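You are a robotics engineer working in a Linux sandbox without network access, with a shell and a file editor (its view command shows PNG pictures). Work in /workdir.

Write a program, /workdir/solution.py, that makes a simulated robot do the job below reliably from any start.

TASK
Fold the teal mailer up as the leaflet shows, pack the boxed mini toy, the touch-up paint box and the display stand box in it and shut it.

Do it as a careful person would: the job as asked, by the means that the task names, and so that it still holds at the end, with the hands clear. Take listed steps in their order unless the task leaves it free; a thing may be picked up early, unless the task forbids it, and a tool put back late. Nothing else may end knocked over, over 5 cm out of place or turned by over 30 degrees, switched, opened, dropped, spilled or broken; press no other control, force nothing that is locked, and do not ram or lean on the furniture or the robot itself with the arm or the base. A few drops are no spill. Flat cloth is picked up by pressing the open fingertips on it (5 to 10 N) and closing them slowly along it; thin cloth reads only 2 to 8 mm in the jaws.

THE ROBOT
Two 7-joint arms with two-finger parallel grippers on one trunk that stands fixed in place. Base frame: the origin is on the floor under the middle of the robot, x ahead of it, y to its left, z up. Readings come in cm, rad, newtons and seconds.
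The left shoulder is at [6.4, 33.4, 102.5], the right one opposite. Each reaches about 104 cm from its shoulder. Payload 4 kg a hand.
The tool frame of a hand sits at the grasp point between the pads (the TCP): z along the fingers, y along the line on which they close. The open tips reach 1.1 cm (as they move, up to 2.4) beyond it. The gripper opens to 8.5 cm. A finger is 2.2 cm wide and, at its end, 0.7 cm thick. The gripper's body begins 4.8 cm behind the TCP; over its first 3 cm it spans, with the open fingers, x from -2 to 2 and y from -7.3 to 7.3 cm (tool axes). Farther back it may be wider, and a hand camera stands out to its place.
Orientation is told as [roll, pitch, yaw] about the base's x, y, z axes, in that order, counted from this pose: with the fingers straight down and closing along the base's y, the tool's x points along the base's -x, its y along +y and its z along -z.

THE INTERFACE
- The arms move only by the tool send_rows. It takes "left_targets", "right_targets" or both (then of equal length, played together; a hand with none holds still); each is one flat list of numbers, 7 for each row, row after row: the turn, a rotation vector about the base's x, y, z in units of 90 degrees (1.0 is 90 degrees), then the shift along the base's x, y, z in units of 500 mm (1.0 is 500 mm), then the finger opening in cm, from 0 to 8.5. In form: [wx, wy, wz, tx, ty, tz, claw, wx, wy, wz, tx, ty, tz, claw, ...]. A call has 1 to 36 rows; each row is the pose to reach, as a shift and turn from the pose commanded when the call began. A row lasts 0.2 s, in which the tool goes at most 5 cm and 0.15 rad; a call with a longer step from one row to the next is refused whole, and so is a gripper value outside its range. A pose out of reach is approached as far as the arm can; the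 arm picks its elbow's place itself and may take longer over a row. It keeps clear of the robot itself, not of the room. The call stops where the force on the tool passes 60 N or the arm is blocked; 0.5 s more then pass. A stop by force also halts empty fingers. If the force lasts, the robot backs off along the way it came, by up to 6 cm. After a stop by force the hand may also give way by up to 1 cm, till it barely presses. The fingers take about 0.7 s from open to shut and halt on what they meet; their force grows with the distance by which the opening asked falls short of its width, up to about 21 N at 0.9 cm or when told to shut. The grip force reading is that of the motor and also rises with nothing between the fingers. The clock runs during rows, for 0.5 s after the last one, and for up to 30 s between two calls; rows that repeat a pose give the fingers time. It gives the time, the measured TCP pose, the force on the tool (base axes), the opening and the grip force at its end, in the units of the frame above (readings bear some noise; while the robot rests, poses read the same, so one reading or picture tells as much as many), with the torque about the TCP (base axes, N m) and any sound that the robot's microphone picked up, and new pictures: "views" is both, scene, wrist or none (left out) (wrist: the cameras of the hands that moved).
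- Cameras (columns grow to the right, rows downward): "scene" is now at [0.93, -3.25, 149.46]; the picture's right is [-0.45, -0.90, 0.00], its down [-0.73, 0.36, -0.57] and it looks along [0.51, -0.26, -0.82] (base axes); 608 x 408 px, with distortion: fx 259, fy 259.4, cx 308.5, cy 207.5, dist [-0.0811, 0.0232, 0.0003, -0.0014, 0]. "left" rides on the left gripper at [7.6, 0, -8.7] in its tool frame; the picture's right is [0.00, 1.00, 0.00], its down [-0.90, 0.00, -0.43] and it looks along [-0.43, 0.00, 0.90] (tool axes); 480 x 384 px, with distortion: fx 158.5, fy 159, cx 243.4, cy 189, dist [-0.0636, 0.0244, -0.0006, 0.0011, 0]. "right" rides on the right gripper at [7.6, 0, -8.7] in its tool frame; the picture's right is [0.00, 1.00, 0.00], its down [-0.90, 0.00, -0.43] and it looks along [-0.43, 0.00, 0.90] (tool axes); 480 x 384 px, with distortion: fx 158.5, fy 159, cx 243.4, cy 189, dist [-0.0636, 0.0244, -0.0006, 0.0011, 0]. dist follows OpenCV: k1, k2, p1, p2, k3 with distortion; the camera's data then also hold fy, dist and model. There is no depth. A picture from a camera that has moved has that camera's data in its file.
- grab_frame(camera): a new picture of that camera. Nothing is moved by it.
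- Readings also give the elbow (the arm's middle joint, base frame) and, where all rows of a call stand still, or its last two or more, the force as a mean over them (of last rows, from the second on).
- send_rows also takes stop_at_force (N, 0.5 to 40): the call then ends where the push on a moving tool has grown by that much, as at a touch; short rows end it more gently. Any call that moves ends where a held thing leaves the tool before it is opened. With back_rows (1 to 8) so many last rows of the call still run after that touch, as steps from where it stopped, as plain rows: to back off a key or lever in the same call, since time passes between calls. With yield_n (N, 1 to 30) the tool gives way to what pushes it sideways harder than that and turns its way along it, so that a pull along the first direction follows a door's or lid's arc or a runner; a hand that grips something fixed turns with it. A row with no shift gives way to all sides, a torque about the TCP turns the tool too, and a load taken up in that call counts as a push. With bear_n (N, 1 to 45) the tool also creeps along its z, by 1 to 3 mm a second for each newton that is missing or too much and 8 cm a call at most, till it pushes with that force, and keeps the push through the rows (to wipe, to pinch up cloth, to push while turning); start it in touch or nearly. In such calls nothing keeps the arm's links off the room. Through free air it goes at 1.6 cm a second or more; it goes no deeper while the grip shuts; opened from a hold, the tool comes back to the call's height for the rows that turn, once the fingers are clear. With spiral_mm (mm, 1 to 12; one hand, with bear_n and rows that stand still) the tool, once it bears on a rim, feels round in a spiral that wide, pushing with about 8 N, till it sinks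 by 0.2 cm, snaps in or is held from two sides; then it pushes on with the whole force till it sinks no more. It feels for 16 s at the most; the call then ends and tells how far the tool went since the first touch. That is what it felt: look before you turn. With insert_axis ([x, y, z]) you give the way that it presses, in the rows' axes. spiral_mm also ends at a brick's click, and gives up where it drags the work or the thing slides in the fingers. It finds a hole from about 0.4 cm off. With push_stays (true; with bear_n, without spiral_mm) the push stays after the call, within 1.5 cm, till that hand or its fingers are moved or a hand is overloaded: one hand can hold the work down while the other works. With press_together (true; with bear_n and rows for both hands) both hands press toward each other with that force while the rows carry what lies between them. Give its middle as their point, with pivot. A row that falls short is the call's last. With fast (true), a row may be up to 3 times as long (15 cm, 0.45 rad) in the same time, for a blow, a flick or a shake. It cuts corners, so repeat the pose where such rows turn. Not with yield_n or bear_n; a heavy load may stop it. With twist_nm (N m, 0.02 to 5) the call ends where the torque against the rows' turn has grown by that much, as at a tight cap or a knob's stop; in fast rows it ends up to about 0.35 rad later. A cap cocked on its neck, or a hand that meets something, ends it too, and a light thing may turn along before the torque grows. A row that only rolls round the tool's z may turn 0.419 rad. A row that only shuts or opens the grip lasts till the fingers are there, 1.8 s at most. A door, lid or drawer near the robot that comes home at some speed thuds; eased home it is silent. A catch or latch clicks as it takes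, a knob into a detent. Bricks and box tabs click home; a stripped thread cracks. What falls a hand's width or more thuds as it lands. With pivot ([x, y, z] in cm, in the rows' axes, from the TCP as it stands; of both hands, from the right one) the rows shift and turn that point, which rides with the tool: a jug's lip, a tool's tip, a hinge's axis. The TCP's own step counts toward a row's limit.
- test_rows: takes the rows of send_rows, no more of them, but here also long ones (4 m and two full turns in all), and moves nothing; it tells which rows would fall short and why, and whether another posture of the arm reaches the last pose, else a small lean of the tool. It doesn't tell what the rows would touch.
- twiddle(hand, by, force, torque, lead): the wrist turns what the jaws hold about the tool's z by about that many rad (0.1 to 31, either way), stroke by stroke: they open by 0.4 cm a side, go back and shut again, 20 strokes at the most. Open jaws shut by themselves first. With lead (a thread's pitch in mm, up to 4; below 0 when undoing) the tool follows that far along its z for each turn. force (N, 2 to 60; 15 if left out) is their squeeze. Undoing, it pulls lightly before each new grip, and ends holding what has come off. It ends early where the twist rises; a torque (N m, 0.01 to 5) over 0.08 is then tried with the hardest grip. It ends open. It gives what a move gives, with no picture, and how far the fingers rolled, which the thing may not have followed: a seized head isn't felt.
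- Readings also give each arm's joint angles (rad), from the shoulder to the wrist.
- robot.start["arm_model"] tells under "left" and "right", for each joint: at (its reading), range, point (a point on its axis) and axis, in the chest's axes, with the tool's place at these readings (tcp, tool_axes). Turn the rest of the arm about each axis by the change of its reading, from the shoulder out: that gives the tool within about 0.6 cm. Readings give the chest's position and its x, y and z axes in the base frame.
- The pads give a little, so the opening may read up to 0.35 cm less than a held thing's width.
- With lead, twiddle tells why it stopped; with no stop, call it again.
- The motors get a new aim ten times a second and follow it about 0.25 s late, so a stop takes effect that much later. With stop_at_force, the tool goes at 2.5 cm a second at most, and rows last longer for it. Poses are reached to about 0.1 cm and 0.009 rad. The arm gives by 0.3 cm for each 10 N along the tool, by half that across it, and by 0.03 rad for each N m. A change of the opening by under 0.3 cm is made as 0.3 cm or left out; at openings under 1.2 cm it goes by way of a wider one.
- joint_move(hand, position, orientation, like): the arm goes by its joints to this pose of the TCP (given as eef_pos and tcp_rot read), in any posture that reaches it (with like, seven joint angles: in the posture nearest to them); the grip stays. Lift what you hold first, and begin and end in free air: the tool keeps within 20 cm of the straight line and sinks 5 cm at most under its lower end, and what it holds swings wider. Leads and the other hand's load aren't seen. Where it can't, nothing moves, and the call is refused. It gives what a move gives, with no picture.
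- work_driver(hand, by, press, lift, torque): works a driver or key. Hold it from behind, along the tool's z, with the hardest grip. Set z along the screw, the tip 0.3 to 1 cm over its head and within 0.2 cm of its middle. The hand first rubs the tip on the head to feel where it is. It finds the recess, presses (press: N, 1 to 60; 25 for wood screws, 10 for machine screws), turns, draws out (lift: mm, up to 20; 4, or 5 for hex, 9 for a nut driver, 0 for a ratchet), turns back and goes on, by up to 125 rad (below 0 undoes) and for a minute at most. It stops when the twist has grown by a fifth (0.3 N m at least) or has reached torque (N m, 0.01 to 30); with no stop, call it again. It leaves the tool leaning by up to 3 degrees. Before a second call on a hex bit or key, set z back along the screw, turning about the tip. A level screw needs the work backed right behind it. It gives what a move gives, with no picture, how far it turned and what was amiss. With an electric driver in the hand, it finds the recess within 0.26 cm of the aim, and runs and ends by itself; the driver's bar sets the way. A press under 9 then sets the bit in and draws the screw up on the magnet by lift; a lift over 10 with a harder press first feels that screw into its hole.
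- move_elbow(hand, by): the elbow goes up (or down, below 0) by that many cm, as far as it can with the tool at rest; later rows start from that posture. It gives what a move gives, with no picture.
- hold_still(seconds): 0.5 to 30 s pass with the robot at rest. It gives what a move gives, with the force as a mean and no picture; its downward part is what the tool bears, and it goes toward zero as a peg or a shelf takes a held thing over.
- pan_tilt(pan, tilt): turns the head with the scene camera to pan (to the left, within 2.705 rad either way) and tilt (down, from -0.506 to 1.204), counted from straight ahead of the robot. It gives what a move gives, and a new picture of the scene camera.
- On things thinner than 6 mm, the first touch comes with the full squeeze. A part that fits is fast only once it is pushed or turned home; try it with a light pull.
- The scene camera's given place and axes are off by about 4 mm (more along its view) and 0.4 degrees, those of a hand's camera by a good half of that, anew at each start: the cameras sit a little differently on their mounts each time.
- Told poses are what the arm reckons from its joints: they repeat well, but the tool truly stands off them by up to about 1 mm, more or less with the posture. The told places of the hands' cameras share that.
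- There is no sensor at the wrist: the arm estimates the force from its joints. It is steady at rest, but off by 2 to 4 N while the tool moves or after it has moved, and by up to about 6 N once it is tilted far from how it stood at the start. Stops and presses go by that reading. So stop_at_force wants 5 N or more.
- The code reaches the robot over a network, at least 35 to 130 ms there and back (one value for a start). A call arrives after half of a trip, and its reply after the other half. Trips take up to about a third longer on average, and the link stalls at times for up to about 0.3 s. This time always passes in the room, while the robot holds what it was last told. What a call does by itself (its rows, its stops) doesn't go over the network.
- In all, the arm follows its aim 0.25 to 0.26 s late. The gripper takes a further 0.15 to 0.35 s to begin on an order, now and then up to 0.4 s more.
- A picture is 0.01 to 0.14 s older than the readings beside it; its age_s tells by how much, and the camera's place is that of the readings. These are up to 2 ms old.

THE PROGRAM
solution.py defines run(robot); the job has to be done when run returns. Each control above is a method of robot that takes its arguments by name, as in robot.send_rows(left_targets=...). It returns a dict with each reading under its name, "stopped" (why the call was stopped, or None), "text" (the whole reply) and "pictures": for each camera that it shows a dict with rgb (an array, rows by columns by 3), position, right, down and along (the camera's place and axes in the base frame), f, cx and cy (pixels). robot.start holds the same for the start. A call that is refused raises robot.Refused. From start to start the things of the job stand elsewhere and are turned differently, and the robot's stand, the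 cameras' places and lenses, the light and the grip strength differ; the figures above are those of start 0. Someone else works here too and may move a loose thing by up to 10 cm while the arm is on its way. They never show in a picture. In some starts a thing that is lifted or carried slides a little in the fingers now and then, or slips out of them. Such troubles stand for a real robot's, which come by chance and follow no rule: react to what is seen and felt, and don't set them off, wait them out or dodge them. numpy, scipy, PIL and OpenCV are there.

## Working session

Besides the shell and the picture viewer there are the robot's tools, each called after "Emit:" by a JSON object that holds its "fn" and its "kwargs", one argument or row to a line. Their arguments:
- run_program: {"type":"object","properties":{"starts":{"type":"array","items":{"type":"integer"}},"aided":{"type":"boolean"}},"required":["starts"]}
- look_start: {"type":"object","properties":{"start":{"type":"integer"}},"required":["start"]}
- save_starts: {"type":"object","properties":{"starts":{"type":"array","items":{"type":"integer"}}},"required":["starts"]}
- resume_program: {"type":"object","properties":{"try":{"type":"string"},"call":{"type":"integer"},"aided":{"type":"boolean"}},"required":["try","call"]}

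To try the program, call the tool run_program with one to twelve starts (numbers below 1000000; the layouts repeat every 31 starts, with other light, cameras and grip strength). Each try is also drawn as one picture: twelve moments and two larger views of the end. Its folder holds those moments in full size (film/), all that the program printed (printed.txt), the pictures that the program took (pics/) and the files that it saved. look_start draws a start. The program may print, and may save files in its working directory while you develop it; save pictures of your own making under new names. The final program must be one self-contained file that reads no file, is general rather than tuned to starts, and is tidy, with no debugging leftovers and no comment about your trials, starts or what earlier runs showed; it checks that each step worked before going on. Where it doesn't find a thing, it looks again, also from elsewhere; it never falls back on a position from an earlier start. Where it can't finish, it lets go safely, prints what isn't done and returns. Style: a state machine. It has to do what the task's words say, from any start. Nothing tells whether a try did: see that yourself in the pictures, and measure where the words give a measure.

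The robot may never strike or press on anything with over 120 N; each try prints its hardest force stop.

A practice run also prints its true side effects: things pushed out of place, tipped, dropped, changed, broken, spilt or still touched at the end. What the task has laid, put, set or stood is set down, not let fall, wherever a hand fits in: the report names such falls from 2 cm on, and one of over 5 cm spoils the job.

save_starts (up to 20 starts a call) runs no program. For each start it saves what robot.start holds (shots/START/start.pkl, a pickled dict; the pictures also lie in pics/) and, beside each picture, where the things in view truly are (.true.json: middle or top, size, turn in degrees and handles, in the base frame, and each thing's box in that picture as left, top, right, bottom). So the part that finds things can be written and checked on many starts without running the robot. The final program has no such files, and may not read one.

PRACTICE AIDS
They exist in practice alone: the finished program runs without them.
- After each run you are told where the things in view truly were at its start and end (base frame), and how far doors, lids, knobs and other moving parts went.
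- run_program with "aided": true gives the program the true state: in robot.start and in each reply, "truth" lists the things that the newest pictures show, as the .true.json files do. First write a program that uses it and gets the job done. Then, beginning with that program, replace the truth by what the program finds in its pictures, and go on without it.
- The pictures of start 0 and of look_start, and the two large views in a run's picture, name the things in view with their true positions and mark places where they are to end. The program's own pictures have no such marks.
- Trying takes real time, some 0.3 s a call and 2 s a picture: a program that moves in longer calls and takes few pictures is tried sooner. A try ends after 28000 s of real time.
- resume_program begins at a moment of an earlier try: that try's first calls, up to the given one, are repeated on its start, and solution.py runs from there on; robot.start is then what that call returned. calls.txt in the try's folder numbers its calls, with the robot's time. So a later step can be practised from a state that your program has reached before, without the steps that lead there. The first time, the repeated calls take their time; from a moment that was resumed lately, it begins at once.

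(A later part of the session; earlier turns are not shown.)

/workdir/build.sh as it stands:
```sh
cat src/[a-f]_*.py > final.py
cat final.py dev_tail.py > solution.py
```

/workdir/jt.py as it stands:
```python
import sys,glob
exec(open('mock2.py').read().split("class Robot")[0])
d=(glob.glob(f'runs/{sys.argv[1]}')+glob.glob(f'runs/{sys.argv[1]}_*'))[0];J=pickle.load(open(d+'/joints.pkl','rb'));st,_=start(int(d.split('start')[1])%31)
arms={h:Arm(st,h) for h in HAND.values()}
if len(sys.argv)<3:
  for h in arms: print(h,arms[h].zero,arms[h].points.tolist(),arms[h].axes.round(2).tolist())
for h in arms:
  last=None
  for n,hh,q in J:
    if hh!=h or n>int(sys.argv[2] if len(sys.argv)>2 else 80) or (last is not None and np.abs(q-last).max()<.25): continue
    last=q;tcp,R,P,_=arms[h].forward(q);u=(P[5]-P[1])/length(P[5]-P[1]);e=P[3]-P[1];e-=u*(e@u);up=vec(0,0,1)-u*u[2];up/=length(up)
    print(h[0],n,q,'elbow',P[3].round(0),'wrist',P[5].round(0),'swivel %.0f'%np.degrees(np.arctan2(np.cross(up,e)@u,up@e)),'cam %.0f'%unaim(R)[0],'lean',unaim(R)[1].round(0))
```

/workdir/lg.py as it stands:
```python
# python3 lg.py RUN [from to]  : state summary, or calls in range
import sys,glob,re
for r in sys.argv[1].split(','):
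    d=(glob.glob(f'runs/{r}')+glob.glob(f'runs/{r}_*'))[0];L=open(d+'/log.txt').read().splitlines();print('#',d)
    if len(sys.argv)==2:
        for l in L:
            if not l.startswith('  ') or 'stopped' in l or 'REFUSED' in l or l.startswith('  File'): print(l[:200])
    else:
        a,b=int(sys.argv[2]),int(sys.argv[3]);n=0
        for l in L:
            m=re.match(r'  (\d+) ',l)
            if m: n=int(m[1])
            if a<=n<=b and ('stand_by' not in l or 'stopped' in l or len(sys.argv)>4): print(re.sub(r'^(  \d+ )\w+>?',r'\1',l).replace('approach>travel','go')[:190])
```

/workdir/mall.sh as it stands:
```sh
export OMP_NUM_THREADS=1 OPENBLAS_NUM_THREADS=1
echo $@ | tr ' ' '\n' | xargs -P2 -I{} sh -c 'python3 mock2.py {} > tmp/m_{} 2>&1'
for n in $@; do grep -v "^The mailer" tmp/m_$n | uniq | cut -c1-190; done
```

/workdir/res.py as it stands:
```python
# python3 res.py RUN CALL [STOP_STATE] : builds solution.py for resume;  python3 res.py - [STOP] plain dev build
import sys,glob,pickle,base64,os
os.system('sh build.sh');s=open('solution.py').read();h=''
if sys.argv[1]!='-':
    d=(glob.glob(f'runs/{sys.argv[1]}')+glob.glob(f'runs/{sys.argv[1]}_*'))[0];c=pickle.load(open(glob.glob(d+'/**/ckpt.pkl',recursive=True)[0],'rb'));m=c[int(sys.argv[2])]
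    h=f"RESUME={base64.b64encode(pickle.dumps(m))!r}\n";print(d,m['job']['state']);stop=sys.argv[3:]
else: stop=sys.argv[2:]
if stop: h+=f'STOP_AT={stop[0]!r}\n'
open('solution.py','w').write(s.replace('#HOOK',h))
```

Emit:
{"fn": "run_program", "kwargs": {
  "starts": [21,2,0],
  "aided": true
}}

```text
start 21: the program ran to its end; ended at 936 s after 377 calls; force stops 0; side effects: none; picture: runs/037_start21/film.png
truly, at the start (base frame, cm): teal mailer middle [55.5, 1.6, 74.1], turned -72.0 degrees; boxed mini toy middle [82.6, 28.8, 75.3], turned -33.0 degrees; teal mailer inside top [55.9, 1.7, 74.3], turned -72.0 degrees; touch-up paint box middle [80.9, -13.9, 74.9], turned -131.0 degrees; display stand box middle [72.6, -19.1, 74.8], turned 2.0 degrees; teal mailer right front ear middle [50.4, -12.4, 74.1], turned to -0.0 degrees (shut 90.0, open 0.0); teal mailer right inner wall middle [61.4, -16.9, 74.1], turned to 0.0 degrees (shut 90.0, open 0.0); teal mailer right wall top middle [60.4, -13.6, 74.1], turned to 0.0 degrees (shut 90.0, open 0.0); teal mailer right outer wall middle [59.3, -10.3, 74.1], turned to 0.0 degrees (shut 90.0, open 0.0); teal mailer front wall middle [46.7, -1.2, 74.1], turned to 0.0 degrees (shut 90.0, open 0.0); teal mailer left front ear middle [43.2, 10.0, 74.1], turned to -0.0 degrees (shut 90.0, open 0.0); teal mailer left inner wall middle [49.6, 20.1, 74.1], turned to 0.0 degrees (shut 90.0, open 0.0); teal mailer right back ear middle [67.8, -6.8, 74.1], turned to 0.0 degrees (shut 90.0, open 0.0); teal mailer left wall top middle [50.6, 16.8, 74.1], turned to 0.0 degrees (shut 90.0, open 0.0); teal mailer left outer wall middle [51.7, 13.5, 74.1], turned to 0.0 degrees (shut 90.0, open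 0.0); teal mailer left back ear middle [60.7, 15.6, 74.1], turned to 0.0 degrees (shut 90.0, open 0.0)
truly, at the end (base frame, cm): teal mailer middle [45.0, 1.9, 74.1], turned -122.0 degrees; boxed mini toy middle [82.6, 28.8, 75.3], turned -33.0 degrees; teal mailer inside top [45.4, 1.7, 74.3], turned -122.0 degrees; touch-up paint box middle [80.9, -13.9, 74.9], turned -131.0 degrees; display stand box middle [72.6, -19.1, 74.8], turned 2.0 degrees; teal mailer left front ear middle [46.1, 12.1, 77.9], turned to 85.4 degrees (shut 90.0, open 0.0); teal mailer left inner wall middle [52.8, 14.3, 79.0], turned to 72.5 degrees (shut 90.0, open 0.0); teal mailer left wall top middle [53.3, 15.2, 75.9], turned to 28.0 degrees (shut 90.0, open 0.0); teal mailer left outer wall middle [51.6, 12.4, 74.9], turned to 14.1 degrees (shut 90.0, open 0.0); teal mailer left lid wing middle [57.0, 6.8, 86.5], turned to 1.4 degrees (shut 90.0, open 0.0); teal mailer front wall middle [39.0, 5.6, 77.1], turned to 71.9 degrees (shut 90.0, open 0.0); teal mailer left back ear middle [53.3, 7.8, 77.5], turned to 81.1 degrees (shut 90.0, open 0.0); teal mailer lid middle [51.5, -2.1, 86.4], turned to 0.6 degrees (shut 90.0, open 0.0); teal mailer tuck flap middle [52.3, -2.6, 95.1], turned to -0.0 degrees (shut 90.0, open 0.0); teal mailer right lid wing middle [45.8, -11.0, 86.5], turned to 1.5 degrees (shut 90.0, open 0.0); teal mailer back wall middle [50.6, -1.6, 77.3], turned to 83.1 degrees (shut 90.0, open 0.0)
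truly, parts that move: teal mailer right front ear turns from 90 (shut) to 0 (open) degrees: -0 at the start, -0 to 146.1 on the way, 84.8 at the end; teal mailer right inner wall turns from 90 (shut) to 0 (open) degrees: 0 at the start, 0 to 0.6 on the way, 0.3 at the end; teal mailer right wall top turns from 90 (shut) to 0 (open) degrees: 0 at the start, -0.2 to 1.2 on the way, 0.5 at the end; teal mailer right outer wall turns from 90 (shut) to 0 (open) degrees: 0 at the start, -0.1 to 5.6 on the way, -0 at the end; teal mailer front wall turns from 90 (shut) to 0 (open) degrees: 0 at the start, 0 to 123.8 on the way, 71.9 at the end; teal mailer left front ear turns from 90 (shut) to 0 (open) degrees: -0 at the start, -0 to 147.8 on the way, 85.4 at the end; teal mailer left inner wall turns from 90 (shut) to 0 (open) degrees: 0 at the start, 0 to 123.6 on the way, 72.5 at the end; teal mailer right back ear turns from 90 (shut) to 0 (open) degrees: 0 at the start, -16.3 to 143 on the way, 83.2 at the end
side walls: the mailer has moved
side walls: the mailer has moved
side walls: the mailer has moved
side walls: the mailer has moved
side walls: the mailer has moved
side walls: the mailer has moved
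Not done: side walls, pack, lid place, wings, flap, shut

start 2: the program ran to its end; ended at 693 s after 263 calls; force stops 0; side effects: mailer on the floor; picture: runs/037_start2/film.png
truly, at the start (base frame, cm): teal mailer middle [58.3, -6.7, 74.1], turned -53.0 degrees; boxed mini toy middle [55.7, 23.8, 75.3], turned -139.0 degrees; teal mailer inside top [58.6, -6.4, 74.3], turned -53.0 degrees; touch-up paint box middle [82.2, -23.7, 74.9], turned 87.0 degrees; display stand box middle [91.8, -11.9, 74.8], turned -106.0 degrees; teal mailer right front ear middle [58.2, -21.6, 74.1], turned to -0.0 degrees (shut 90.0, open 0.0); teal mailer front wall middle [51.0, -12.3, 74.1], turned to 0.0 degrees (shut 90.0, open 0.0); teal mailer left inner wall middle [46.5, 8.8, 74.1], turned to 0.0 degrees (shut 90.0, open 0.0); teal mailer right outer wall middle [65.9, -16.6, 74.1], turned to 0.0 degrees (shut 90.0, open 0.0); teal mailer right wall top middle [68.0, -19.3, 74.1], turned to 0.0 degrees (shut 90.0, open 0.0); teal mailer left wall top middle [48.6, 6.0, 74.1], turned to 0.0 degrees (shut 90.0, open 0.0); teal mailer left back ear middle [58.5, 8.2, 74.1], turned to 0.0 degrees (shut 90.0, open 0.0); teal mailer left front ear middle [43.9, -2.9, 74.1], turned to -0.0 degrees (shut 90.0, open 0.0); teal mailer right inner wall middle [70.1, -22.1, 74.1], turned to 0.0 degrees (shut 90.0, open 0.0); teal mailer left outer wall middle [50.7, 3.3, 74.1], turned to 0.0 degrees (shut 90.0, open 0.0); teal mailer left lid wing middle [66.6, 13.0, 74.1], turned to 0.0 degrees (shut 90.0, open 0.0)
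truly, at the end (base frame, cm): teal mailer middle [-0.1, 40.9, 0.1], turned -34.0 degrees; boxed mini toy middle [55.7, 23.8, 75.3], turned -139.0 degrees; teal mailer inside top [0.1, 41.3, 0.3], turned -34.0 degrees; touch-up paint box middle [83.5, -23.3, 74.9], turned 86.0 degrees; display stand box middle [34.6, 8.7, 74.8], turned -34.0 degrees
truly, parts that move: teal mailer right front ear turns from 90 (shut) to 0 (open) degrees: -0 at the start, -0 to 143.6 on the way, 82.6 at the end; teal mailer front wall turns from 90 (shut) to 0 (open) degrees: 0 at the start, 0 to 113.3 on the way, 76.2 at the end; teal mailer left inner wall turns from 90 (shut) to 0 (open) degrees: 0 at the start, 0 to 121 on the way, 75.4 at the end; teal mailer right outer wall turns from 90 (shut) to 0 (open) degrees: 0 at the start, -0.9 to 89.1 on the way, 49.4 at the end; teal mailer right wall top turns from 90 (shut) to 0 (open) degrees: 0 at the start, -0.2 to 1.2 on the way, 1.2 at the end; teal mailer left wall top turns from 90 (shut) to 0 (open) degrees: 0 at the start, -0.2 to 66 on the way, 36.1 at the end; teal mailer left back ear turns from 90 (shut) to 0 (open) degrees: 0 at the start, -20.4 to 143.2 on the way, 87.2 at the end; teal mailer left front ear turns from 90 (shut) to 0 (open) degrees: -0 at the start, -0 to 146.1 on the way, 87.2 at the end
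clear the way: stopped in row 36 (right hand): the held thing left the tool; the commanded pose is now the measured one
side walls: stopped in row 1 (left hand): the held thing left the tool; the commanded pose is now the measured one
recovering: stopped in row 4 (left hand): the arm was blocked; the commanded pose is now the measured one
side walls: stopped in row 9 (left hand): the arm was blocked; the commanded pose is now the measured one
recovering: a hand fell short of its goal
side walls: a hand fell short of its goal
recovering: stopped in row 3 (left hand): the arm was blocked (arm near the robot's body); the commanded pose is now the measured one
recovering: a hand fell short of its goal
side walls: a hand fell short of its goal
recovering: stopped in row 2 (left hand): the arm was blocked (arm near the robot's body); the commanded pose is now the measured one
recovering: a hand fell short of its goal
side walls: a hand fell short of its goal
recovering: stopped in row 2 (left hand): the arm was blocked (arm near the robot's body); the commanded pose is now the measured one
recovering: a hand fell short of its goal
side walls: a hand fell short of its goal
recovering: stopped in row 2 (left hand): the arm was blocked (arm near the robot's body); the commanded pose is now the measured one
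recovering: a hand fell short of its goal
side walls: a hand fell short of its goal
recovering: stopped in row 1 (left hand): the arm was blocked (arm near the robot's body); the commanded pose is now the measured one
recovering: stopped in row 2 (left hand): the arm was blocked (arm near the robot's body); the commanded pose is now the measured one
Not done: side walls, pack, lid place, wings, flap, shut

start 0: the program ran to its end; ended at 1048 s after 407 calls; force stops 0; side effects: none; picture: runs/037_start0/film.png
truly, at the start (base frame, cm): teal mailer middle [60.0, -27.0, 74.1], turned -29.0 degrees; boxed mini toy middle [52.9, 3.1, 75.3], turned 132.0 degrees; teal mailer inside top [60.2, -26.7, 74.3], turned -29.0 degrees; touch-up paint box middle [85.6, -38.0, 74.9], turned -147.0 degrees; display stand box middle [96.9, -29.0, 74.8], turned -135.0 degrees; teal mailer front wall middle [55.4, -35.1, 74.1], turned to 0.0 degrees (shut 90.0, open 0.0); teal mailer left front ear middle [45.3, -29.2, 74.1], turned to -0.0 degrees (shut 90.0, open 0.0); teal mailer right front ear middle [65.7, -40.8, 74.1], turned to -0.0 degrees (shut 90.0, open 0.0); teal mailer left inner wall middle [43.1, -17.5, 74.1], turned to 0.0 degrees (shut 90.0, open 0.0); teal mailer left wall top middle [46.1, -19.2, 74.1], turned to 0.0 degrees (shut 90.0, open 0.0); teal mailer left back ear middle [54.3, -13.3, 74.1], turned to 0.0 degrees (shut 90.0, open 0.0); teal mailer left lid wing middle [59.9, -5.7, 74.1], turned to 0.0 degrees (shut 90.0, open 0.0); teal mailer left outer wall middle [49.1, -20.9, 74.1], turned to 0.0 degrees (shut 90.0, open 0.0); teal mailer right outer wall middle [70.9, -33.2, 74.1], turned to 0.0 degrees (shut 90.0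, open 0.0); teal mailer right wall top middle [73.9, -34.9, 74.1], turned to 0.0 degrees (shut 90.0, open 0.0); teal mailer right inner wall middle [76.9, -36.6, 74.1], turned to 0.0 degrees (shut 90.0, open 0.0)
truly, at the end (base frame, cm): teal mailer middle [56.0, -10.0, 74.2], turned -63.0 degrees; boxed mini toy middle [58.8, 13.9, 75.3], turned -145.0 degrees; teal mailer inside top [56.3, -9.8, 74.3], turned -63.0 degrees; touch-up paint box middle [65.7, 7.0, 74.9], turned -55.0 degrees; display stand box middle [83.3, -27.0, 74.8], turned 166.0 degrees; teal mailer left lid wing middle [60.0, 3.7, 86.0], turned to 10.9 degrees (shut 90.0, open 0.0); teal mailer left back ear middle [57.2, 3.7, 77.0], turned to -3.1 degrees (shut 90.0, open 0.0); teal mailer left inner wall middle [47.3, 7.4, 74.2], turned to 0.1 degrees (shut 90.0, open 0.0); teal mailer tuck flap middle [67.6, -4.2, 94.1], turned to -0.0 degrees (shut 90.0, open 0.0); teal mailer left wall top middle [48.8, 4.3, 74.2], turned to -0.1 degrees (shut 90.0, open 0.0); teal mailer lid middle [65.0, -5.5, 85.8], turned to -0.1 degrees (shut 90.0, open 0.0); teal mailer left outer wall middle [50.4, 1.2, 74.2], turned to 0.0 degrees (shut 90.0, open 0.0); teal mailer left front ear middle [43.4, -3.1, 76.4], turned to -0.5 degrees (shut 90.0, open 0.0); teal mailer back wall middle [62.4, -6.8, 77.2], turned to 71.3 degrees (shut 90.0, open 0.0); mailer leaflet middle [85.9, 7.9, 88.2], turned -46.0 degrees; teal mailer right lid wing middle [70.7, -13.9, 85.4], turned to -37.0 degrees (shut 90.0, open 0.0)
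truly, parts that move: teal mailer front wall turns from 90 (shut) to 0 (open) degrees: 0 at the start, 0 to 109.8 on the way, 48.5 at the end; teal mailer left front ear turns from 90 (shut) to 0 (open) degrees: -0 at the start, -0.7 to -0 on the way, -0.5 at the end; teal mailer right front ear turns from 90 (shut) to 0 (open) degrees: -0 at the start, -4 to -0 on the way, -1.4 at the end; teal mailer left inner wall turns from 90 (shut) to 0 (open) degrees: 0 at the start, 0 to 0.2 on the way, 0.1 at the end; teal mailer left wall top turns from 90 (shut) to 0 (open) degrees: 0 at the start, -0.2 to 0.2 on the way, -0.1 at the end; teal mailer left back ear turns from 90 (shut) to 0 (open) degrees: 0 at the start, -15.6 to 0.1 on the way, -3.1 at the end; teal mailer left lid wing turns from 90 (shut) to 0 (open) degrees: 0 at the start, 0 to 11.1 on the way, 10.9 at the end; teal mailer left outer wall turns from 90 (shut) to 0 (open) degrees: 0 at the start, 0 to 2.2 on the way, 0 at the end
clear the way: the display stand box is not in the fingers
clear the way: the display stand box is not in the fingers
clear the way: the display stand box is not in the fingers
clear the way: the display stand box is not in the fingers
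clear the way: the display stand box is not in the fingers
ears: stopped in row 15 (right hand): the arm was blocked; the commanded pose is now the measured one
recovering: a hand fell short of its goal
Not done: ears, side walls, pack, lid place, wings, flap, shut
```

```bash
cd /workdir
sed -i "s|glob.glob(f'runs/{r}_\*')\[0\]|(glob.glob(f'runs/{r}')+glob.glob(f'runs/{r}_*'))[0]|" lg.py; sed -i "s|glob.glob(f'runs/{sys.argv\[1\]}_\*')\[0\]|(glob.glob(f'runs/{sys.argv[1]}')+glob.glob(f'runs/{sys.argv[1]}_*'))[0]|" res.py jt.py; python3 lg.py 037_start21 | head -16; python3 lg.py 037_start2 | head -22;  python3 lg.py 037_start0 | head -40; tail -qn1 runs/037*/log.txt
```

```text
# runs/037_start21
== survey 0-9 t19 M(55.1 1.6 -72) err[-0.1 -0.4] -0.3 fit0.96 mini[-0.6 0.1]2 paint[-0.5 0.1]7 stand[-0.5 0.0]1
== overhang 9-26 t57 M(49.9 1.4 -70) err[0.0 -0.3] 0.3 fit0.97
== back crease 26-46 t110 M(49.7 1.1 -69) err[-0.0 -0.2] 0.8 fit0.97 back=28/28
== front wall 46-63 t157 M(50.2 1.9 -76) err[0.0 -0.3] 0.0 fit0.96 front=76/72 back=28/28
== work place 63-80 t189 M(54.3 1.4 -76) err[0.0 -0.3] 0.0 fit0.94 front=76/72 back=28/28
== back wall 80-98 t246 M(53.5 1.2 -74) err[-0.1 -0.3] 0.2 fit0.94 front=75/72 back=84/82
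== ears 98-119 t306 M(53.3 1.2 -74) err[-0.0 -0.2] 0.0 fit0.95 front=70/68 back=76/74 feR=101/85 beR=96
== ears 119-140 t367 M(53.2 1.1 -74) err[0.0 -0.3] -0.2 fit0.94 front=70/67 back=79/78 feR=101/85 beR=96/83 feL=92/86 beL=90/81
== side walls 140-203 t520 M(52.4 1.1 -74) err[-0.2 -0.4] -0.1 fit0.94 front=78/72 back=81/80 feR=101/85 beR=96/83 oL=12/13 tL=90/28 iL=90/73
!! side walls 223 Trouble('the mailer has moved')
== side walls 203-223 t578 M(52.4 1.1 -74) err[-0.2 0.9] 8.9 fit0.94 front=78/72 back=81/83 feR=101/85 beR=96/83 oL=12/13 iL=90/73
!! side walls 252 Trouble('the mailer has moved')
== side walls 232-252 t648 M(51.2 0.8 -83) err[-0.1 1.0] 8.3 fit0.94 front=77/72 back=84/83 feR=101/85 beR=96/83 oL=14/14 iL=90/73
!! side walls 281 Trouble('the mailer has moved')
== side walls 261-281 t718 M(49.9 0.6 -91) err[-0.0 1.0] 7.3 fit0.94 front=76/72 back=84/83 feR=101/85 beR=96/83 oL=12/14 iL=90/73
# runs/037_start2
== survey 0-9 t19 M(58.4 -6.7 -53) err[0.1 0.0] 0.4 fit0.96 mini[0.1 -0.3]-0 paint[0.0 -0.1]-1 stand[0.2 -0.4]-11
  18 clear_the_way>park>carry>travel r36 p[-27.0 -9.0 4.4] F[-3 4 2] w2.65 Q[1.4 0.9 0.6 2.5 0.3 -1.1 -0.6] stopped in row 36 (right hand): the held thing left the tool; the commanded pose is now the 
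!! clear the way 18 Trouble('stopped in row 36 (right hand): the held thing left the tool; the commanded pose is now the measured one')
== clear the way 9-18 t54 M(58.4 -6.7 -53) err[0.1 0.0] 0.4 fit0.96 mini[0.1 -0.3]-0 paint[0.0 -0.1]-1
== clear the way 29-34 t83 M(58.3 -6.5 -52) err[-0.2 0.1] 0.7 fit0.96 mini[0.0 -0.3]-2 paint[0.0 -0.1]-1 stand[0.4 -0.2]-2
== overhang 34-49 t116 M(57.0 -14.2 -48) err[-0.3 0.1] -0.2 fit0.96
== back crease 49-69 t169 M(56.8 -14.5 -48) err[-0.0 -0.0] 0.0 fit0.97 back=30/29
== front wall 69-86 t209 M(58.2 -14.1 -38) err[0.0 -0.0] -0.0 fit0.97 front=68/66 back=29/29
== work place 86-103 t244 M(56.4 -6.9 -78) err[-0.2 0.0] 0.1 fit0.94 front=66/66 back=28/27
== back wall 103-121 t298 M(56.0 -7.0 -77) err[-0.2 0.1] -0.4 fit0.94 front=66/65 back=85/83
== ears 121-142 t359 M(55.8 -7.2 -77) err[-0.0 -0.0] -0.4 fit0.96 front=63/62 back=77/75 feR=90/84 beR=95/85
== ears 142-163 t422 M(55.7 -7.1 -77) err[-0.1 0.0] 0.5 fit0.93 front=63/62 back=77/77 beR=95/84 feL=87/84 beL=86/84
  194 side_walls>lock l1 p[-9.0 -0.1 1.9] F[3 -0 -2] w0.93 stopped in row 1 (left hand): the held thing left the tool; the commanded pose is now the measured one
!! side walls 194 Trouble('stopped in row 1 (left hand): the held thing left the tool; the commanded pose is now the measured one')
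== side walls 163-194 t512 M(55.7 -7.1 -77) err[-0.0 -0.1] -0.5 fit0.93 front=63/89 back=77/82 beR=95/84 oL=90/90 tL=90/66 iL=90/114
  213 recover>look>stand_by>travel l20 p[-3.2 9.1 18.7] F[10 -4 2] w1.55 stopped in row 4 (left hand): the arm was blocked; the commanded pose is now the measured one
  215 side_walls>pin>approach>travel l29 p[-5.9 13.7 17.1] F[-2 -1 -2] w2.15 stopped in row 9 (left hand): the arm was blocked; the commanded pose is now the measured one
!! side walls 215 Trouble('stopped in row 9 (left hand): the arm was blocked; the commanded pose is now the measured one')
== side walls 213-215 t572 M(28.9 44.6 28) err[7.1 -4.4] 112.7 tilt5 fit0.48 front=63/82 back=77/83 lid=0/-26 oR=0/89 oL=90/90 tL=90/57 iL=90/119
!! side walls 235 Trouble('a hand fell short of its goal')
== side walls 233-235 t629 M(6.1 50.2 73) err[10.7 -3.2] 107.1 fit0.00 front=63 back=77 oL=90
# runs/037_start0
== survey 0-10 t27 M(60.1 -26.4 -30) err[-0.2 0.6] -0.6 fit0.96 mini[-0.2 0.7]0 paint[0.5 0.3]-1 stand[0.3 0.4]-19
== clear the way 10-29 t67 M(60.6 -26.2 -30) err[0.1 1.0] -0.9 fit0.94 mini[-0.1 0.7]1 paint[0.5 0.4]1 stand[0.2 0.4]-19
== clear the way 29-48 t117 M(60.2 -26.4 -29) err[-0.1 0.6] -0.4 fit0.98 mini[0.0 0.7]-0 paint[0.3 0.7]-2 stand[0.3 0.4]-19
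!! clear the way 54 Trouble('the display stand box is not in the fingers')
== clear the way 48-54 t140 M(60.2 -26.4 -29) err[-0.1 0.6] -0.4 fit0.98 mini[0.0 0.7]-0 paint[0.3 0.7]-2 stand[0.4 0.1]-19
!! clear the way 69 Trouble('the display stand box is not in the fingers')
== clear the way 63-69 t183 M(60.1 -26.3 -30) err[-0.3 0.6] -0.5 fit0.97 mini[0.0 0.7]-0 paint[0.3 0.7]-2 stand[0.1 -0.1]-18
!! clear the way 84 Trouble('the display stand box is not in the fingers')
== clear the way 78-84 t227 M(60.1 -26.4 -29) err[-0.2 0.6] -0.4 fit0.97 mini[0.0 0.7]-0 paint[0.3 0.7]-2 stand[-0.1 -0.2]-18
!! clear the way 99 Trouble('the display stand box is not in the fingers')
== clear the way 93-99 t270 M(60.2 -26.4 -30) err[-0.1 0.6] -0.5 fit0.97 mini[0.0 0.7]-0 paint[0.3 0.7]-2 stand[-0.1 -0.2]-18
!! clear the way 114 Trouble('the display stand box is not in the fingers')
== clear the way 108-114 t313 M(60.1 -26.4 -30) err[-0.2 0.5] -0.6 fit0.97 mini[0.0 0.7]-0 paint[0.3 0.7]-2 stand[-0.2 -0.2]-17
== clear the way 123-142 t384 M(60.1 -26.4 -30) err[-0.2 0.6] -0.5 fit0.98 mini[0.1 0.6]0 paint[0.2 0.7]-4 stand[0.5 0.5]10
== overhang 142-159 t429 M(57.1 -30.4 -26) err[0.0 1.0] -0.7 fit0.95
== overhang 159-174 t461 M(56.1 -31.6 -25) err[0.1 0.9] -0.8 fit0.96
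== back crease 174-194 t515 M(55.7 -32.0 -24) err[-0.2 0.5] 0.0 fit0.98 back=31/30
== front wall 194-211 t560 M(57.3 -30.6 -11) err[-0.2 0.5] 0.0 fit0.98 front=68/63 back=31/30
== work place 211-228 t598 M(53.0 -15.3 -77) err[-0.8 0.7] -0.6 fit0.96 front=65/63 back=30/28
== back wall 228-246 t653 M(52.3 -15.5 -76) err[-0.6 0.1] 0.4 fit0.97 front=70/63 back=84/82 wL=0/11
== ears 246-267 t714 M(49.6 -15.3 -83) err[-0.5 0.1] 0.5 fit0.95 front=69/61 back=83/82 feR=0/0 beR=9 wR=0/-37 wL=0/11
  279 ears>stroke r15 p[9.9 -4.7 2.7] F[-0 -0 -0] w0.00 stopped in row 15 (right hand): the arm was blocked; the commanded pose is now the measured one
!! ears 279 Trouble('stopped in row 15 (right hand): the arm was blocked; the commanded pose is now the measured one')
== ears 267-279 t754 M(49.6 -15.3 -83) err[2.5 -5.7] -13.5 fit0.95 front=69/49 back=83/72 feR=0/0 beR=85/86 wR=0/-37 wL=0/11
== ears 288-305 t811 M(54.9 -11.1 -68) err[-0.5 0.1] 0.9 fit0.95 front=57/50 back=73/71 feR=-1/-2 wL=0/11
== ears 305-322 t850 M(55.3 -10.8 -67) err[-0.5 0.2] 1.4 fit0.95 front=55/49 back=73/71 feR=-0/-1 wL=0/11
== ears 322-339 t889 M(55.4 -10.6 -66) err[-0.5 0.2] 1.0 fit0.95 front=54/49 back=73/71 feR=-1/-1 wL=0/11
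== ears 339-356 t928 M(55.5 -10.3 -65) err[-0.4 0.2] 0.9 fit0.95 front=54/49 back=73/71 feR=-0/-1 wL=0/11
== ears 356-373 t968 M(55.6 -10.1 -64) err[-0.5 0.3] 1.8 fit0.95 front=54/49 back=73/71 feR=-1/-2 wR=0/-37 wL=0/11
== ears 373-390 t1007 M(55.8 -9.7 -63) err[-0.5 0.2] 1.8 fit0.95 front=54/49 back=73/71 feR=-1/-1 wR=0/-37 wL=0/11
== ears 390-407 t1048 M(56.0 -9.4 -62) err[-0.6 0.3] 0.9 fit0.95 front=53/48 back=73/71 feR=-1/-1 wR=0/-37 wL=0/11
real 1501 s
real 1501 s
real 1153 s
real 1391 s
```

```bash
cd /workdir && for d in runs/036* runs/037*; do echo $d $(stat -c %y $d/solution.py $d/log.txt $d/film.png | cut -c12-19) $(ls $d/pics/*.png | wc -l) $(ls -t --full-time $d/pics | tail -1 | cut -c40-70); done; python3 lg.py 037_start21 140 223; awk '{print $1,$2,$4}' runs/037_start21/calls.txt | sed -n 80,121p | tr '\n' ';'
```

```text
runs/036_start21 09:22:41 09:29:15 00:00:00 73 -01 00:00:00.000000000 +0000 18
runs/037_start0 10:19:06 10:44:09 00:00:00 108 -01 00:00:00.000000000 +0000 44
runs/037_start2 10:19:05 10:38:19 00:00:00 58 -01 00:00:00.000000000 +0000 26
runs/037_start21 10:19:07 10:42:19 00:00:00 71 -01 00:00:00.000000000 +0000 41
# runs/037_start21
  141 pin>go>make_way r14 p[31.6 -24.8 27.1] F[0 -0 1] w0.00
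  142 pin>go l16 p[-19.5 1.0 9.9] F[-2 -1 -0] w0.00
  144 pin>go>make_way r3 p[31.6 -24.8 27.1] F[-0 0 1] w0.00
  145 pin>go l4 p[-19.5 1.0 1.3] F[-1 0 2] w0.00
  146 pin l4 p[-19.6 0.9 0.6] F[-1 -5 37] w0.00
  147 stroke>go r24 p[12.7 13.3 16.3] F[-1 -1 0] w0.00
  148 stroke r9 p[12.7 6.1 13.5] F[0 1 1] w0.00
  149 stroke>wait r0 p[12.7 6.1 13.5] F[-0 1 2] w0.00 l0 p[-19.6 0.9 0.6] F[-1 -4 37] w0.00
  150 stroke r6 p[12.7 12.6 16.5] F[-1 -0 0] w0.00
  151 lift l2 p[-19.7 0.7 5.0] F[1 -1 -0] w0.00
  158 hold_front_wall>go>make_way l12 p[-37.7 -5.1 27.0] F[1 -2 1] w0.00 Q[1.1 0.1 1.3 1.9 3.1 -1.2 -2.1]
  159 hold_front_wall>go r23 p[3.7 -8.0 11.5] F[-1 -1 0] w4.49
  161 hold_front_wall>go>make_way l3 p[-37.7 -5.1 27.0] F[-1 -2 0] w0.00 Q[1.1 0.1 1.2 1.9 3.1 -1.2 -2.1]
  162 hold_front_wall>go r3 p[3.7 -8.0 8.5] F[-0 -1 0] w4.49
  163 hold_front_wall r6 p[3.7 -6.2 4.1] F[0 -2 4] w0.27
  164 hold_front_wall>grip r5 p[3.7 -6.2 4.1] F[-0 -1 4] w0.31
  165 go l16 p[-26.0 0.1 1.9] F[-0 0 2] w0.00
  166  r5 p[4.4 -6.2 6.3] F[-0 -0 2] w0.27
  167  l4 p[-21.3 0.0 1.9] F[-1 2 2] w0.00
  168  r5 p[3.8 -6.2 4.1] F[0 -1 4] w0.27 l5 p[-20.2 0.0 4.3] F[-3 -1 1] w0.00
  169  l11 p[-9.8 -0.0 11.5] F[-1 -2 1] w0.00 Q[1.4 0.7 1.2 2.1 2.0 -0.6 -3.0]
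  170  l22 p[-8.7 -0.0 2.2] F[5 -1 5] w2.01 Q[1.4 1.0 1.2 2.0 1.9 -0.6 -3.0]
  171 lock l1 p[-9.0 0.1 2.1] F[1 -1 6] w1.50 Q[1.4 1.0 1.2 2.0 1.9 -0.6 -3.1]
  172 lock>wait r0 p[3.8 -6.2 4.1] F[-0 -2 4] w0.27 l0 p[-9.1 0.1 2.1] F[-3 -0 5] w0.92 Q[1.4 1.0 1.2 2.0 2.0 -0.6 -3.1]
  173 lock l13 p[-9.1 0.0 2.0] F[-3 -0 2] w0.92 Q[1.4 1.0 1.1 2.0 2.0 -0.6 -3.1]
  174 lock>grip l6 p[-9.0 0.1 2.0] F[1 -1 4] w3.03 Q[1.4 1.0 1.1 2.0 2.0 -0.6 -3.0]
  175 lock l6 p[-9.0 1.0 8.4] F[-0 -1 -1] w0.00 Q[1.4 1.0 1.4 1.9 2.0 -0.9 -3.1]
  176 lock l6 p[-8.7 1.1 7.1] F[2 -6 25] w0.00 Q[1.4 1.1 1.4 1.9 2.0 -0.9 -3.0]
  177 lock>wait r0 p[3.8 -6.2 4.1] F[-1 1 3] w0.31 l0 p[-8.7 1.1 7.1] F[2 -5 23] w0.00 Q[1.4 1.1 1.4 1.9 2.0 -0.9 -3.0]
  178 lock l2 p[-9.0 1.0 8.4] F[1 -1 2] w0.00 Q[1.4 1.0 1.4 1.9 2.0 -0.9 -3.1]
  179 lock l7 p[-9.0 0.1 2.0] F[-1 0 3] w5.00 Q[1.4 1.1 1.3 2.0 1.8 -0.8 -3.0]
  180 lock l3 p[-9.0 0.0 2.0] F[-1 0 1] w0.31 Q[1.4 1.1 1.3 2.0 1.8 -0.8 -3.0]
  181 lock l13 p[-9.0 0.0 2.1] F[-0 -3 2] w0.31 Q[1.4 1.1 1.3 2.0 1.9 -0.7 -3.0]
  182 lock>grip l6 p[-9.0 0.1 2.0] F[1 -1 3] w2.96 Q[1.4 1.1 1.3 2.0 1.9 -0.7 -3.0]
  183 lock l6 p[-9.0 1.1 8.4] F[3 -1 3] w0.00 Q[1.4 1.0 1.4 1.9 2.0 -0.9 -3.1]
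  184 lock l6 p[-9.0 1.1 6.0] F[1 -1 4] w0.00 Q[1.4 1.1 1.4 1.9 1.9 -0.9 -3.0]
  185 lock>wait r0 p[3.8 -6.2 4.1] F[1 0 4] w0.27 l0 p[-9.0 1.1 6.0] F[1 -1 4] w0.00 Q[1.4 1.1 1.4 1.9 1.9 -0.9 -3.0]
  186 lock l2 p[-9.0 1.0 8.4] F[-1 -1 1] w0.00 Q[1.4 1.0 1.4 1.9 2.0 -0.9 -3.1]
  187 lock l7 p[-8.8 0.1 2.1] F[1 1 5] w5.20 Q[1.4 1.1 1.3 2.0 1.8 -0.8 -3.0]
  188 lock l3 p[-9.0 0.0 2.1] F[-2 -1 4] w0.31 Q[1.4 1.1 1.3 2.0 1.8 -0.8 -3.0]
  189 lock l13 p[-9.1 0.0 2.0] F[-3 -1 4] w0.31 Q[1.4 1.1 1.3 2.0 1.9 -0.7 -3.0]
  190 lock>grip l6 p[-9.0 0.0 2.0] F[2 -2 3] w3.03 Q[1.4 1.1 1.2 2.0 1.9 -0.7 -3.0]
  191 lock l6 p[-9.0 1.1 8.4] F[0 -1 -0] w0.00 Q[1.4 1.0 1.4 1.9 2.0 -0.9 -3.0]
  192 lock l6 p[-9.0 1.1 6.0] F[0 -2 2] w0.00 Q[1.4 1.1 1.4 1.9 1.9 -0.9 -3.0]
  193 lock>wait r0 p[3.7 -6.3 4.1] F[-0 -0 4] w0.31 l0 p[-8.9 1.1 6.0] F[0 -2 1] w0.00 Q[1.4 1.1 1.4 1.9 1.9 -0.9 -3.0]
  194 lock l2 p[-9.0 1.1 8.4] F[1 -0 1] w0.00 Q[1.4 1.0 1.4 1.9 2.0 -0.9 -3.0]
  195 lock l7 p[-8.9 0.1 2.1] F[1 -2 8] w4.96 Q[1.4 1.1 1.3 2.0 1.8 -0.8 -3.0]
  196 lift l3 p[-9.0 -0.1 10.0] F[-0 -1 1] w4.96 Q[1.5 1.1 1.5 1.9 2.0 -0.9 -3.1]
  197 release_front_wall r10 p[3.8 -7.9 10.0] F[-0 0 1] w4.49
== side walls 140-203 t520 M(52.4 1.1 -74) err[-0.2 -0.4] -0.1 fit0.94 front=78/72 back=81/80 feR=101/85 beR=96/83 oL=12/13 tL=90/28 iL=90/73
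  204 pin>go>make_way r3 p[31.7 -24.0 27.1] F[0 -1 -0] w0.00
  205 pin>go l17 p[-19.5 1.0 10.0] F[-1 1 1] w0.00
  207 pin>go>make_way r3 p[31.7 -24.0 27.1] F[-0 -1 0] w0.00
  208 pin>go l4 p[-19.5 1.0 1.3] F[-2 -1 5] w0.00 Q[0.9 0.9 1.0 2.5 1.0 -1.0 -1.3]
  209 pin l4 p[-19.7 0.9 0.4] F[-2 -4 35] w0.00 Q[0.9 1.0 1.0 2.5 1.0 -1.0 -1.3]
  210 stroke>go r24 p[12.7 12.9 16.5] F[-1 -2 1] w0.00
  211 stroke r9 p[12.6 6.1 13.4] F[-0 -1 1] w0.00
  212 stroke>wait r0 p[12.6 6.1 13.4] F[-0 -1 1] w0.00 l0 p[-19.7 0.9 0.4] F[-2 -4 35] w0.00 Q[0.9 1.0 1.0 2.5 1.0 -1.0 -1.3]
  213 stroke r5 p[12.7 12.6 16.5] F[-1 -1 1] w0.00
  214 lift l2 p[-19.8 0.8 5.0] F[2 -1 1] w0.00
  221 hold_front_wall>go>make_way l12 p[-37.6 -4.2 27.0] F[-1 -2 1] w0.00
  222 hold_front_wall>go r23 p[3.7 -7.3 11.5] F[-0 0 0] w4.49
!! side walls 223 Trouble('the mailer has moved')
== side walls 203-223 t578 M(52.4 1.1 -74) err[-0.2 0.9] 8.9 fit0.94 front=78/72 back=81/83 feR=101/85 beR=96/83 oL=12/13 iL=90/73
80 189.0 grab_frame;81 195.2 send_rows;82 199.9 send_rows;83 200.0 grab_frame;84 201.4 send_rows;85 202.9 send_rows;86 204.3 send_rows;87 210.9 send_rows;88 216.9 send_rows;89 224.6 hold_still;90 229.9 send_rows;91 231.0 send_rows;92 236.5 send_rows;93 239.2 send_rows;94 242.7 send_rows;95 246.2 send_rows;96 246.3 grab_frame;97 246.4 grab_frame;98 246.6 grab_frame;99 249.5 send_rows;100 254.1 send_rows;101 254.2 grab_frame;102 255.7 send_rows;103 257.2 send_rows;104 258.6 send_rows;105 265.0 send_rows;106 270.0 send_rows;107 275.6 hold_still;108 277.4 send_rows;109 281.7 send_rows;110 285.8 send_rows;111 291.4 hold_still;112 293.2 send_rows;113 294.4 send_rows;114 297.8 send_rows;115 301.6 send_rows;116 305.8 send_rows;117 305.9 grab_frame;118 306.1 grab_frame;119 306.2 grab_frame;120 312.5 send_rows;121 317.9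 send_rows;
```

```bash
cd /workdir && python3 lg.py 037_start2 163 200;  python3 lg.py 037_start2 69 86;  python3 lg.py 037_start0 194 280 | grep -v "lift\|^=="
```

```text
# runs/037_start2
  164 pin>go>make_way r12 p[24.4 -23.5 27.0] F[-2 0 1] w0.00 Q[1.1 0.1 1.3 1.9 3.1 -1.2 -2.1]
  165 pin>go l20 p[-19.5 0.9 9.9] F[3 0 -3] w0.00
  167 pin>go>make_way r3 p[24.4 -23.5 27.0] F[-2 1 2] w0.00 Q[1.1 0.1 1.3 1.9 3.1 -1.2 -2.1]
  168 pin>go l4 p[-19.6 0.8 1.3] F[4 2 -2] w0.00
  169 pin l4 p[-19.5 0.8 0.7] F[-1 -3 29] w0.00
  170 stroke>go r28 p[12.6 14.0 16.0] F[-1 1 0] w0.00
  171 stroke r10 p[12.7 6.1 13.4] F[-3 2 3] w0.00
  172 stroke>wait r0 p[12.7 6.1 13.4] F[-2 2 3] w0.00 l0 p[-19.5 0.8 0.7] F[-1 -3 29] w0.00
  173 stroke r5 p[12.7 12.5 16.5] F[-1 3 1] w0.00
  174 lift l2 p[-19.8 0.5 5.0] F[4 2 -2] w0.00
  181 hold_front_wall>go>make_way l18 p[-45.9 -8.0 27.0] F[-1 -0 -2] w0.00
  182 hold_front_wall>go r19 p[3.7 -8.6 11.5] F[-2 3 2] w4.47
  184 hold_front_wall>go>make_way l3 p[-45.8 -8.0 27.0] F[-1 -1 -2] w0.00
  185 hold_front_wall>go r3 p[3.7 -8.6 8.5] F[-3 1 2] w4.47
  186 hold_front_wall r6 p[3.6 -6.3 4.4] F[-1 -1 10] w0.33
  187 hold_front_wall>grip r5 p[3.6 -6.3 4.4] F[-2 -1 10] w0.28
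  188 go l18 p[-25.9 -0.1 2.0] F[1 0 -2] w0.00
  189  r5 p[4.3 -6.2 6.3] F[-2 1 0] w0.28
  190  l4 p[-21.2 -0.1 1.8] F[-0 -0 -4] w0.00
  191  r5 p[3.7 -6.2 4.4] F[-1 -1 10] w0.28 l5 p[-20.2 -0.1 4.3] F[2 -1 -6] w0.00
  192  l11 p[-9.9 -0.1 11.3] F[0 0 -4] w0.00
  193  l22 p[-8.7 -0.1 2.1] F[6 1 2] w1.52
  194 lock l1 p[-9.0 -0.1 1.9] F[3 -0 -2] w0.93 stopped in row 1 (left hand): the held thing left the tool; the commanded pose is now the measured one
!! side walls 194 Trouble('stopped in row 1 (left hand): the held thing left the tool; the commanded pose is now the measured one')
== side walls 163-194 t512 M(55.7 -7.1 -77) err[-0.0 -0.1] -0.5 fit0.93 front=63/89 back=77/82 beR=95/84 oL=90/90 tL=90/66 iL=90/114
  195 let_go>grip r6 p[3.6 -6.2 4.4] F[-3 2 2] w2.33
  196 let_go r5 p[3.5 -6.1 11.4] F[-1 2 1] w2.33
  197 let_go>grip l6 p[-9.0 -0.2 2.0] F[2 -0 -2] w3.00
  198 let_go l5 p[-8.9 -0.1 9.0] F[3 1 -2] w3.00
# runs/037_start2
  70 pin>go>make_way r3 p[3.4 -28.4 26.9] F[-1 3 2] w0.00
  71 pin>go l12 p[-4.1 3.4 10.0] F[2 0 -2] w0.00
  73 pin>go>make_way r3 p[3.4 -28.4 26.9] F[-1 2 2] w0.00
  74 pin>go l4 p[-4.1 3.5 1.6] F[3 -1 -4] w0.00
  75 pin l4 p[-4.3 3.5 0.9] F[-6 1 21] w0.00
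  76 stroke>go r17 p[4.9 -15.0 -3.3] F[-2 4 3] w0.00
  77 stroke r24 p[7.0 -3.1 3.0] F[1 -3 5] w0.00
  78 stroke>wait r0 p[7.0 -3.1 3.0] F[1 -3 4] w0.00 l0 p[-3.8 4.1 0.9] F[4 7 16] w0.00
  79 stroke r7 p[6.9 -11.8 7.4] F[-2 2 3] w0.00
  80 lift l3 p[-4.5 3.4 9.0] F[3 -1 -4] w0.00
== front wall 69-86 t209 M(58.2 -14.1 -38) err[0.0 -0.0] -0.0 fit0.97 front=68/66 back=29/29
# runs/037_start0
  195 pin>go>make_way r6 p[-16.5 -18.4 26.9] F[-0 1 1] w0.00
  196 pin>go l17 p[-4.2 3.5 10.0] F[2 1 -1] w0.00
  198 pin>go>make_way r3 p[-16.4 -18.4 26.9] F[-0 1 0] w0.00
  199 pin>go l4 p[-4.1 3.4 1.5] F[2 1 -3] w0.00
  200 pin l4 p[-4.2 3.5 0.9] F[-4 5 16] w0.00
  201 stroke>go r21 p[5.1 -15.0 -3.3] F[1 -1 -0] w0.00
  202 stroke r24 p[7.2 -3.2 3.0] F[1 -4 4] w0.00
  203 stroke>wait r0 p[7.2 -3.1 3.0] F[2 -3 4] w0.00 l0 p[-3.7 4.2 0.9] F[1 9 15] w0.00
  204 stroke r7 p[7.1 -11.7 7.4] F[0 -0 -1] w0.00
  212 carry_mailer>make_way r7 p[-22.9 -24.2 27.0] F[-1 -0 -0] w0.00
  213 carry_mailer>hold_front_wall>go>make_way r3 p[-23.0 -24.2 27.0] F[-1 -0 -0] w0.00
  214 carry_mailer>hold_front_wall>go l19 p[-3.8 -8.2 11.5] F[1 1 -2] w4.54
  216 carry_mailer>hold_front_wall>go>make_way r3 p[-23.0 -24.2 27.0] F[-1 -0 -0] w0.00
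  217 carry_mailer>hold_front_wall>go l3 p[-3.7 -8.2 8.5] F[1 1 -2] w4.54
  218 carry_mailer>hold_front_wall l6 p[-3.5 -6.3 4.3] F[3 1 1] w0.29
  219 carry_mailer>hold_front_wall>grip l5 p[-3.5 -6.3 4.3] F[3 0 1] w0.29
  220 carry_mailer l29 p[-14.8 14.0 4.2] F[2 -1 2] w0.32
  221 carry_mailer>release_front_wall l10 p[-3.7 -8.1 10.0] F[0 2 -3] w4.46
  229 pin>go>make_way l3 p[-53.3 -2.6 27.0] F[1 2 -2] w0.00
  230 pin>go r12 p[19.6 1.0 9.9] F[2 -1 0] w0.00
  232 pin>go>make_way l3 p[-53.3 -2.6 27.0] F[0 0 -2] w0.00
  233 pin>go r4 p[19.5 1.0 1.2] F[2 0 -0] w0.00
  234 pin r4 p[19.6 1.0 0.7] F[2 -5 34] w0.00
  235 stroke>go l28 p[-12.7 22.7 5.8] F[-0 2 -2] w0.00
  236 stroke l27 p[-2.9 2.2 3.4] F[-1 5 11] w0.00
  237 stroke>wait r0 p[19.6 1.0 0.7] F[2 -5 34] w0.00 l0 p[-2.9 2.0 3.2] F[-1 4 8] w0.00
  238 stroke l20 p[-12.7 13.1 16.3] F[0 2 -1] w0.00
  247 pin>go>make_way r3 p[16.4 -18.8 27.0] F[-0 1 -0] w0.00
  248 pin>go l20 p[-19.5 0.9 10.0] F[-0 3 -3] w0.00
  250 pin>go>make_way r3 p[16.4 -18.8 27.0] F[-1 1 -0] w0.00
  251 pin>go l4 p[-19.5 1.0 1.4] F[-0 2 -1] w0.00
  252 pin l4 p[-19.5 0.9 0.7] F[-1 -1 33] w0.00
  253 stroke>go r27 p[15.0 11.1 3.3] F[1 -0 -0] w0.00
  254 stroke r18 p[8.5 4.0 3.4] F[32 2 9] w0.00
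  255 stroke>wait r0 p[7.0 3.7 3.1] F[15 2 4] w0.00 l0 p[-20.7 1.1 0.7] F[-17 -2 37] w0.00
  256 stroke r6 p[15.2 3.1 2.7] F[-0 -0 0] w0.00
  257 stroke>go r16 p[13.4 -10.2 2.7] F[-0 0 1] w0.00
  258 stroke r15 p[6.2 -3.6 2.8] F[1 0 -0] w0.00
  259 stroke>wait r0 p[6.2 -3.6 2.7] F[1 0 -0] w0.00 l0 p[-20.3 1.1 0.7] F[-12 -1 35] w0.00
  260 stroke r6 p[15.1 -3.1 2.7] F[-1 -0 1] w0.00
  268 pin>go>make_way r3 p[19.1 -14.0 26.9] F[-0 -0 1] w0.00
  269 pin>go l17 p[-19.5 0.9 10.0] F[0 3 -2] w0.00
  271 pin>go>make_way r3 p[19.1 -14.0 26.9] F[0 0 1] w0.00
  272 pin>go l4 p[-19.5 1.0 1.4] F[0 3 -2] w0.00
  273 pin l4 p[-19.6 0.9 0.7] F[-4 -1 32] w0.00
  274 stroke>go r25 p[15.0 11.1 3.3] F[2 1 -0] w0.00
  275 stroke r18 p[6.1 3.5 2.8] F[1 0 0] w0.00
  276 stroke>wait r0 p[6.1 3.5 2.8] F[2 0 -0] w0.00 l0 p[-19.6 0.9 0.7] F[-4 -1 32] w0.00
  277 stroke r6 p[15.1 3.0 2.8] F[1 1 -0] w0.00
  278 stroke>go r16 p[13.7 -10.8 3.1] F[7 -8 10] w0.00
  279 stroke r15 p[9.9 -4.7 2.7] F[-0 -0 -0] w0.00 stopped in row 15 (right hand): the arm was blocked; the commanded pose is now the measured one
!! ears 279 Trouble('stopped in row 15 (right hand): the arm was blocked; the commanded pose is now the measured one')
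  280 let_go>grip r6 p[9.8 -4.7 2.8] F[-1 -0 0] w2.02
```

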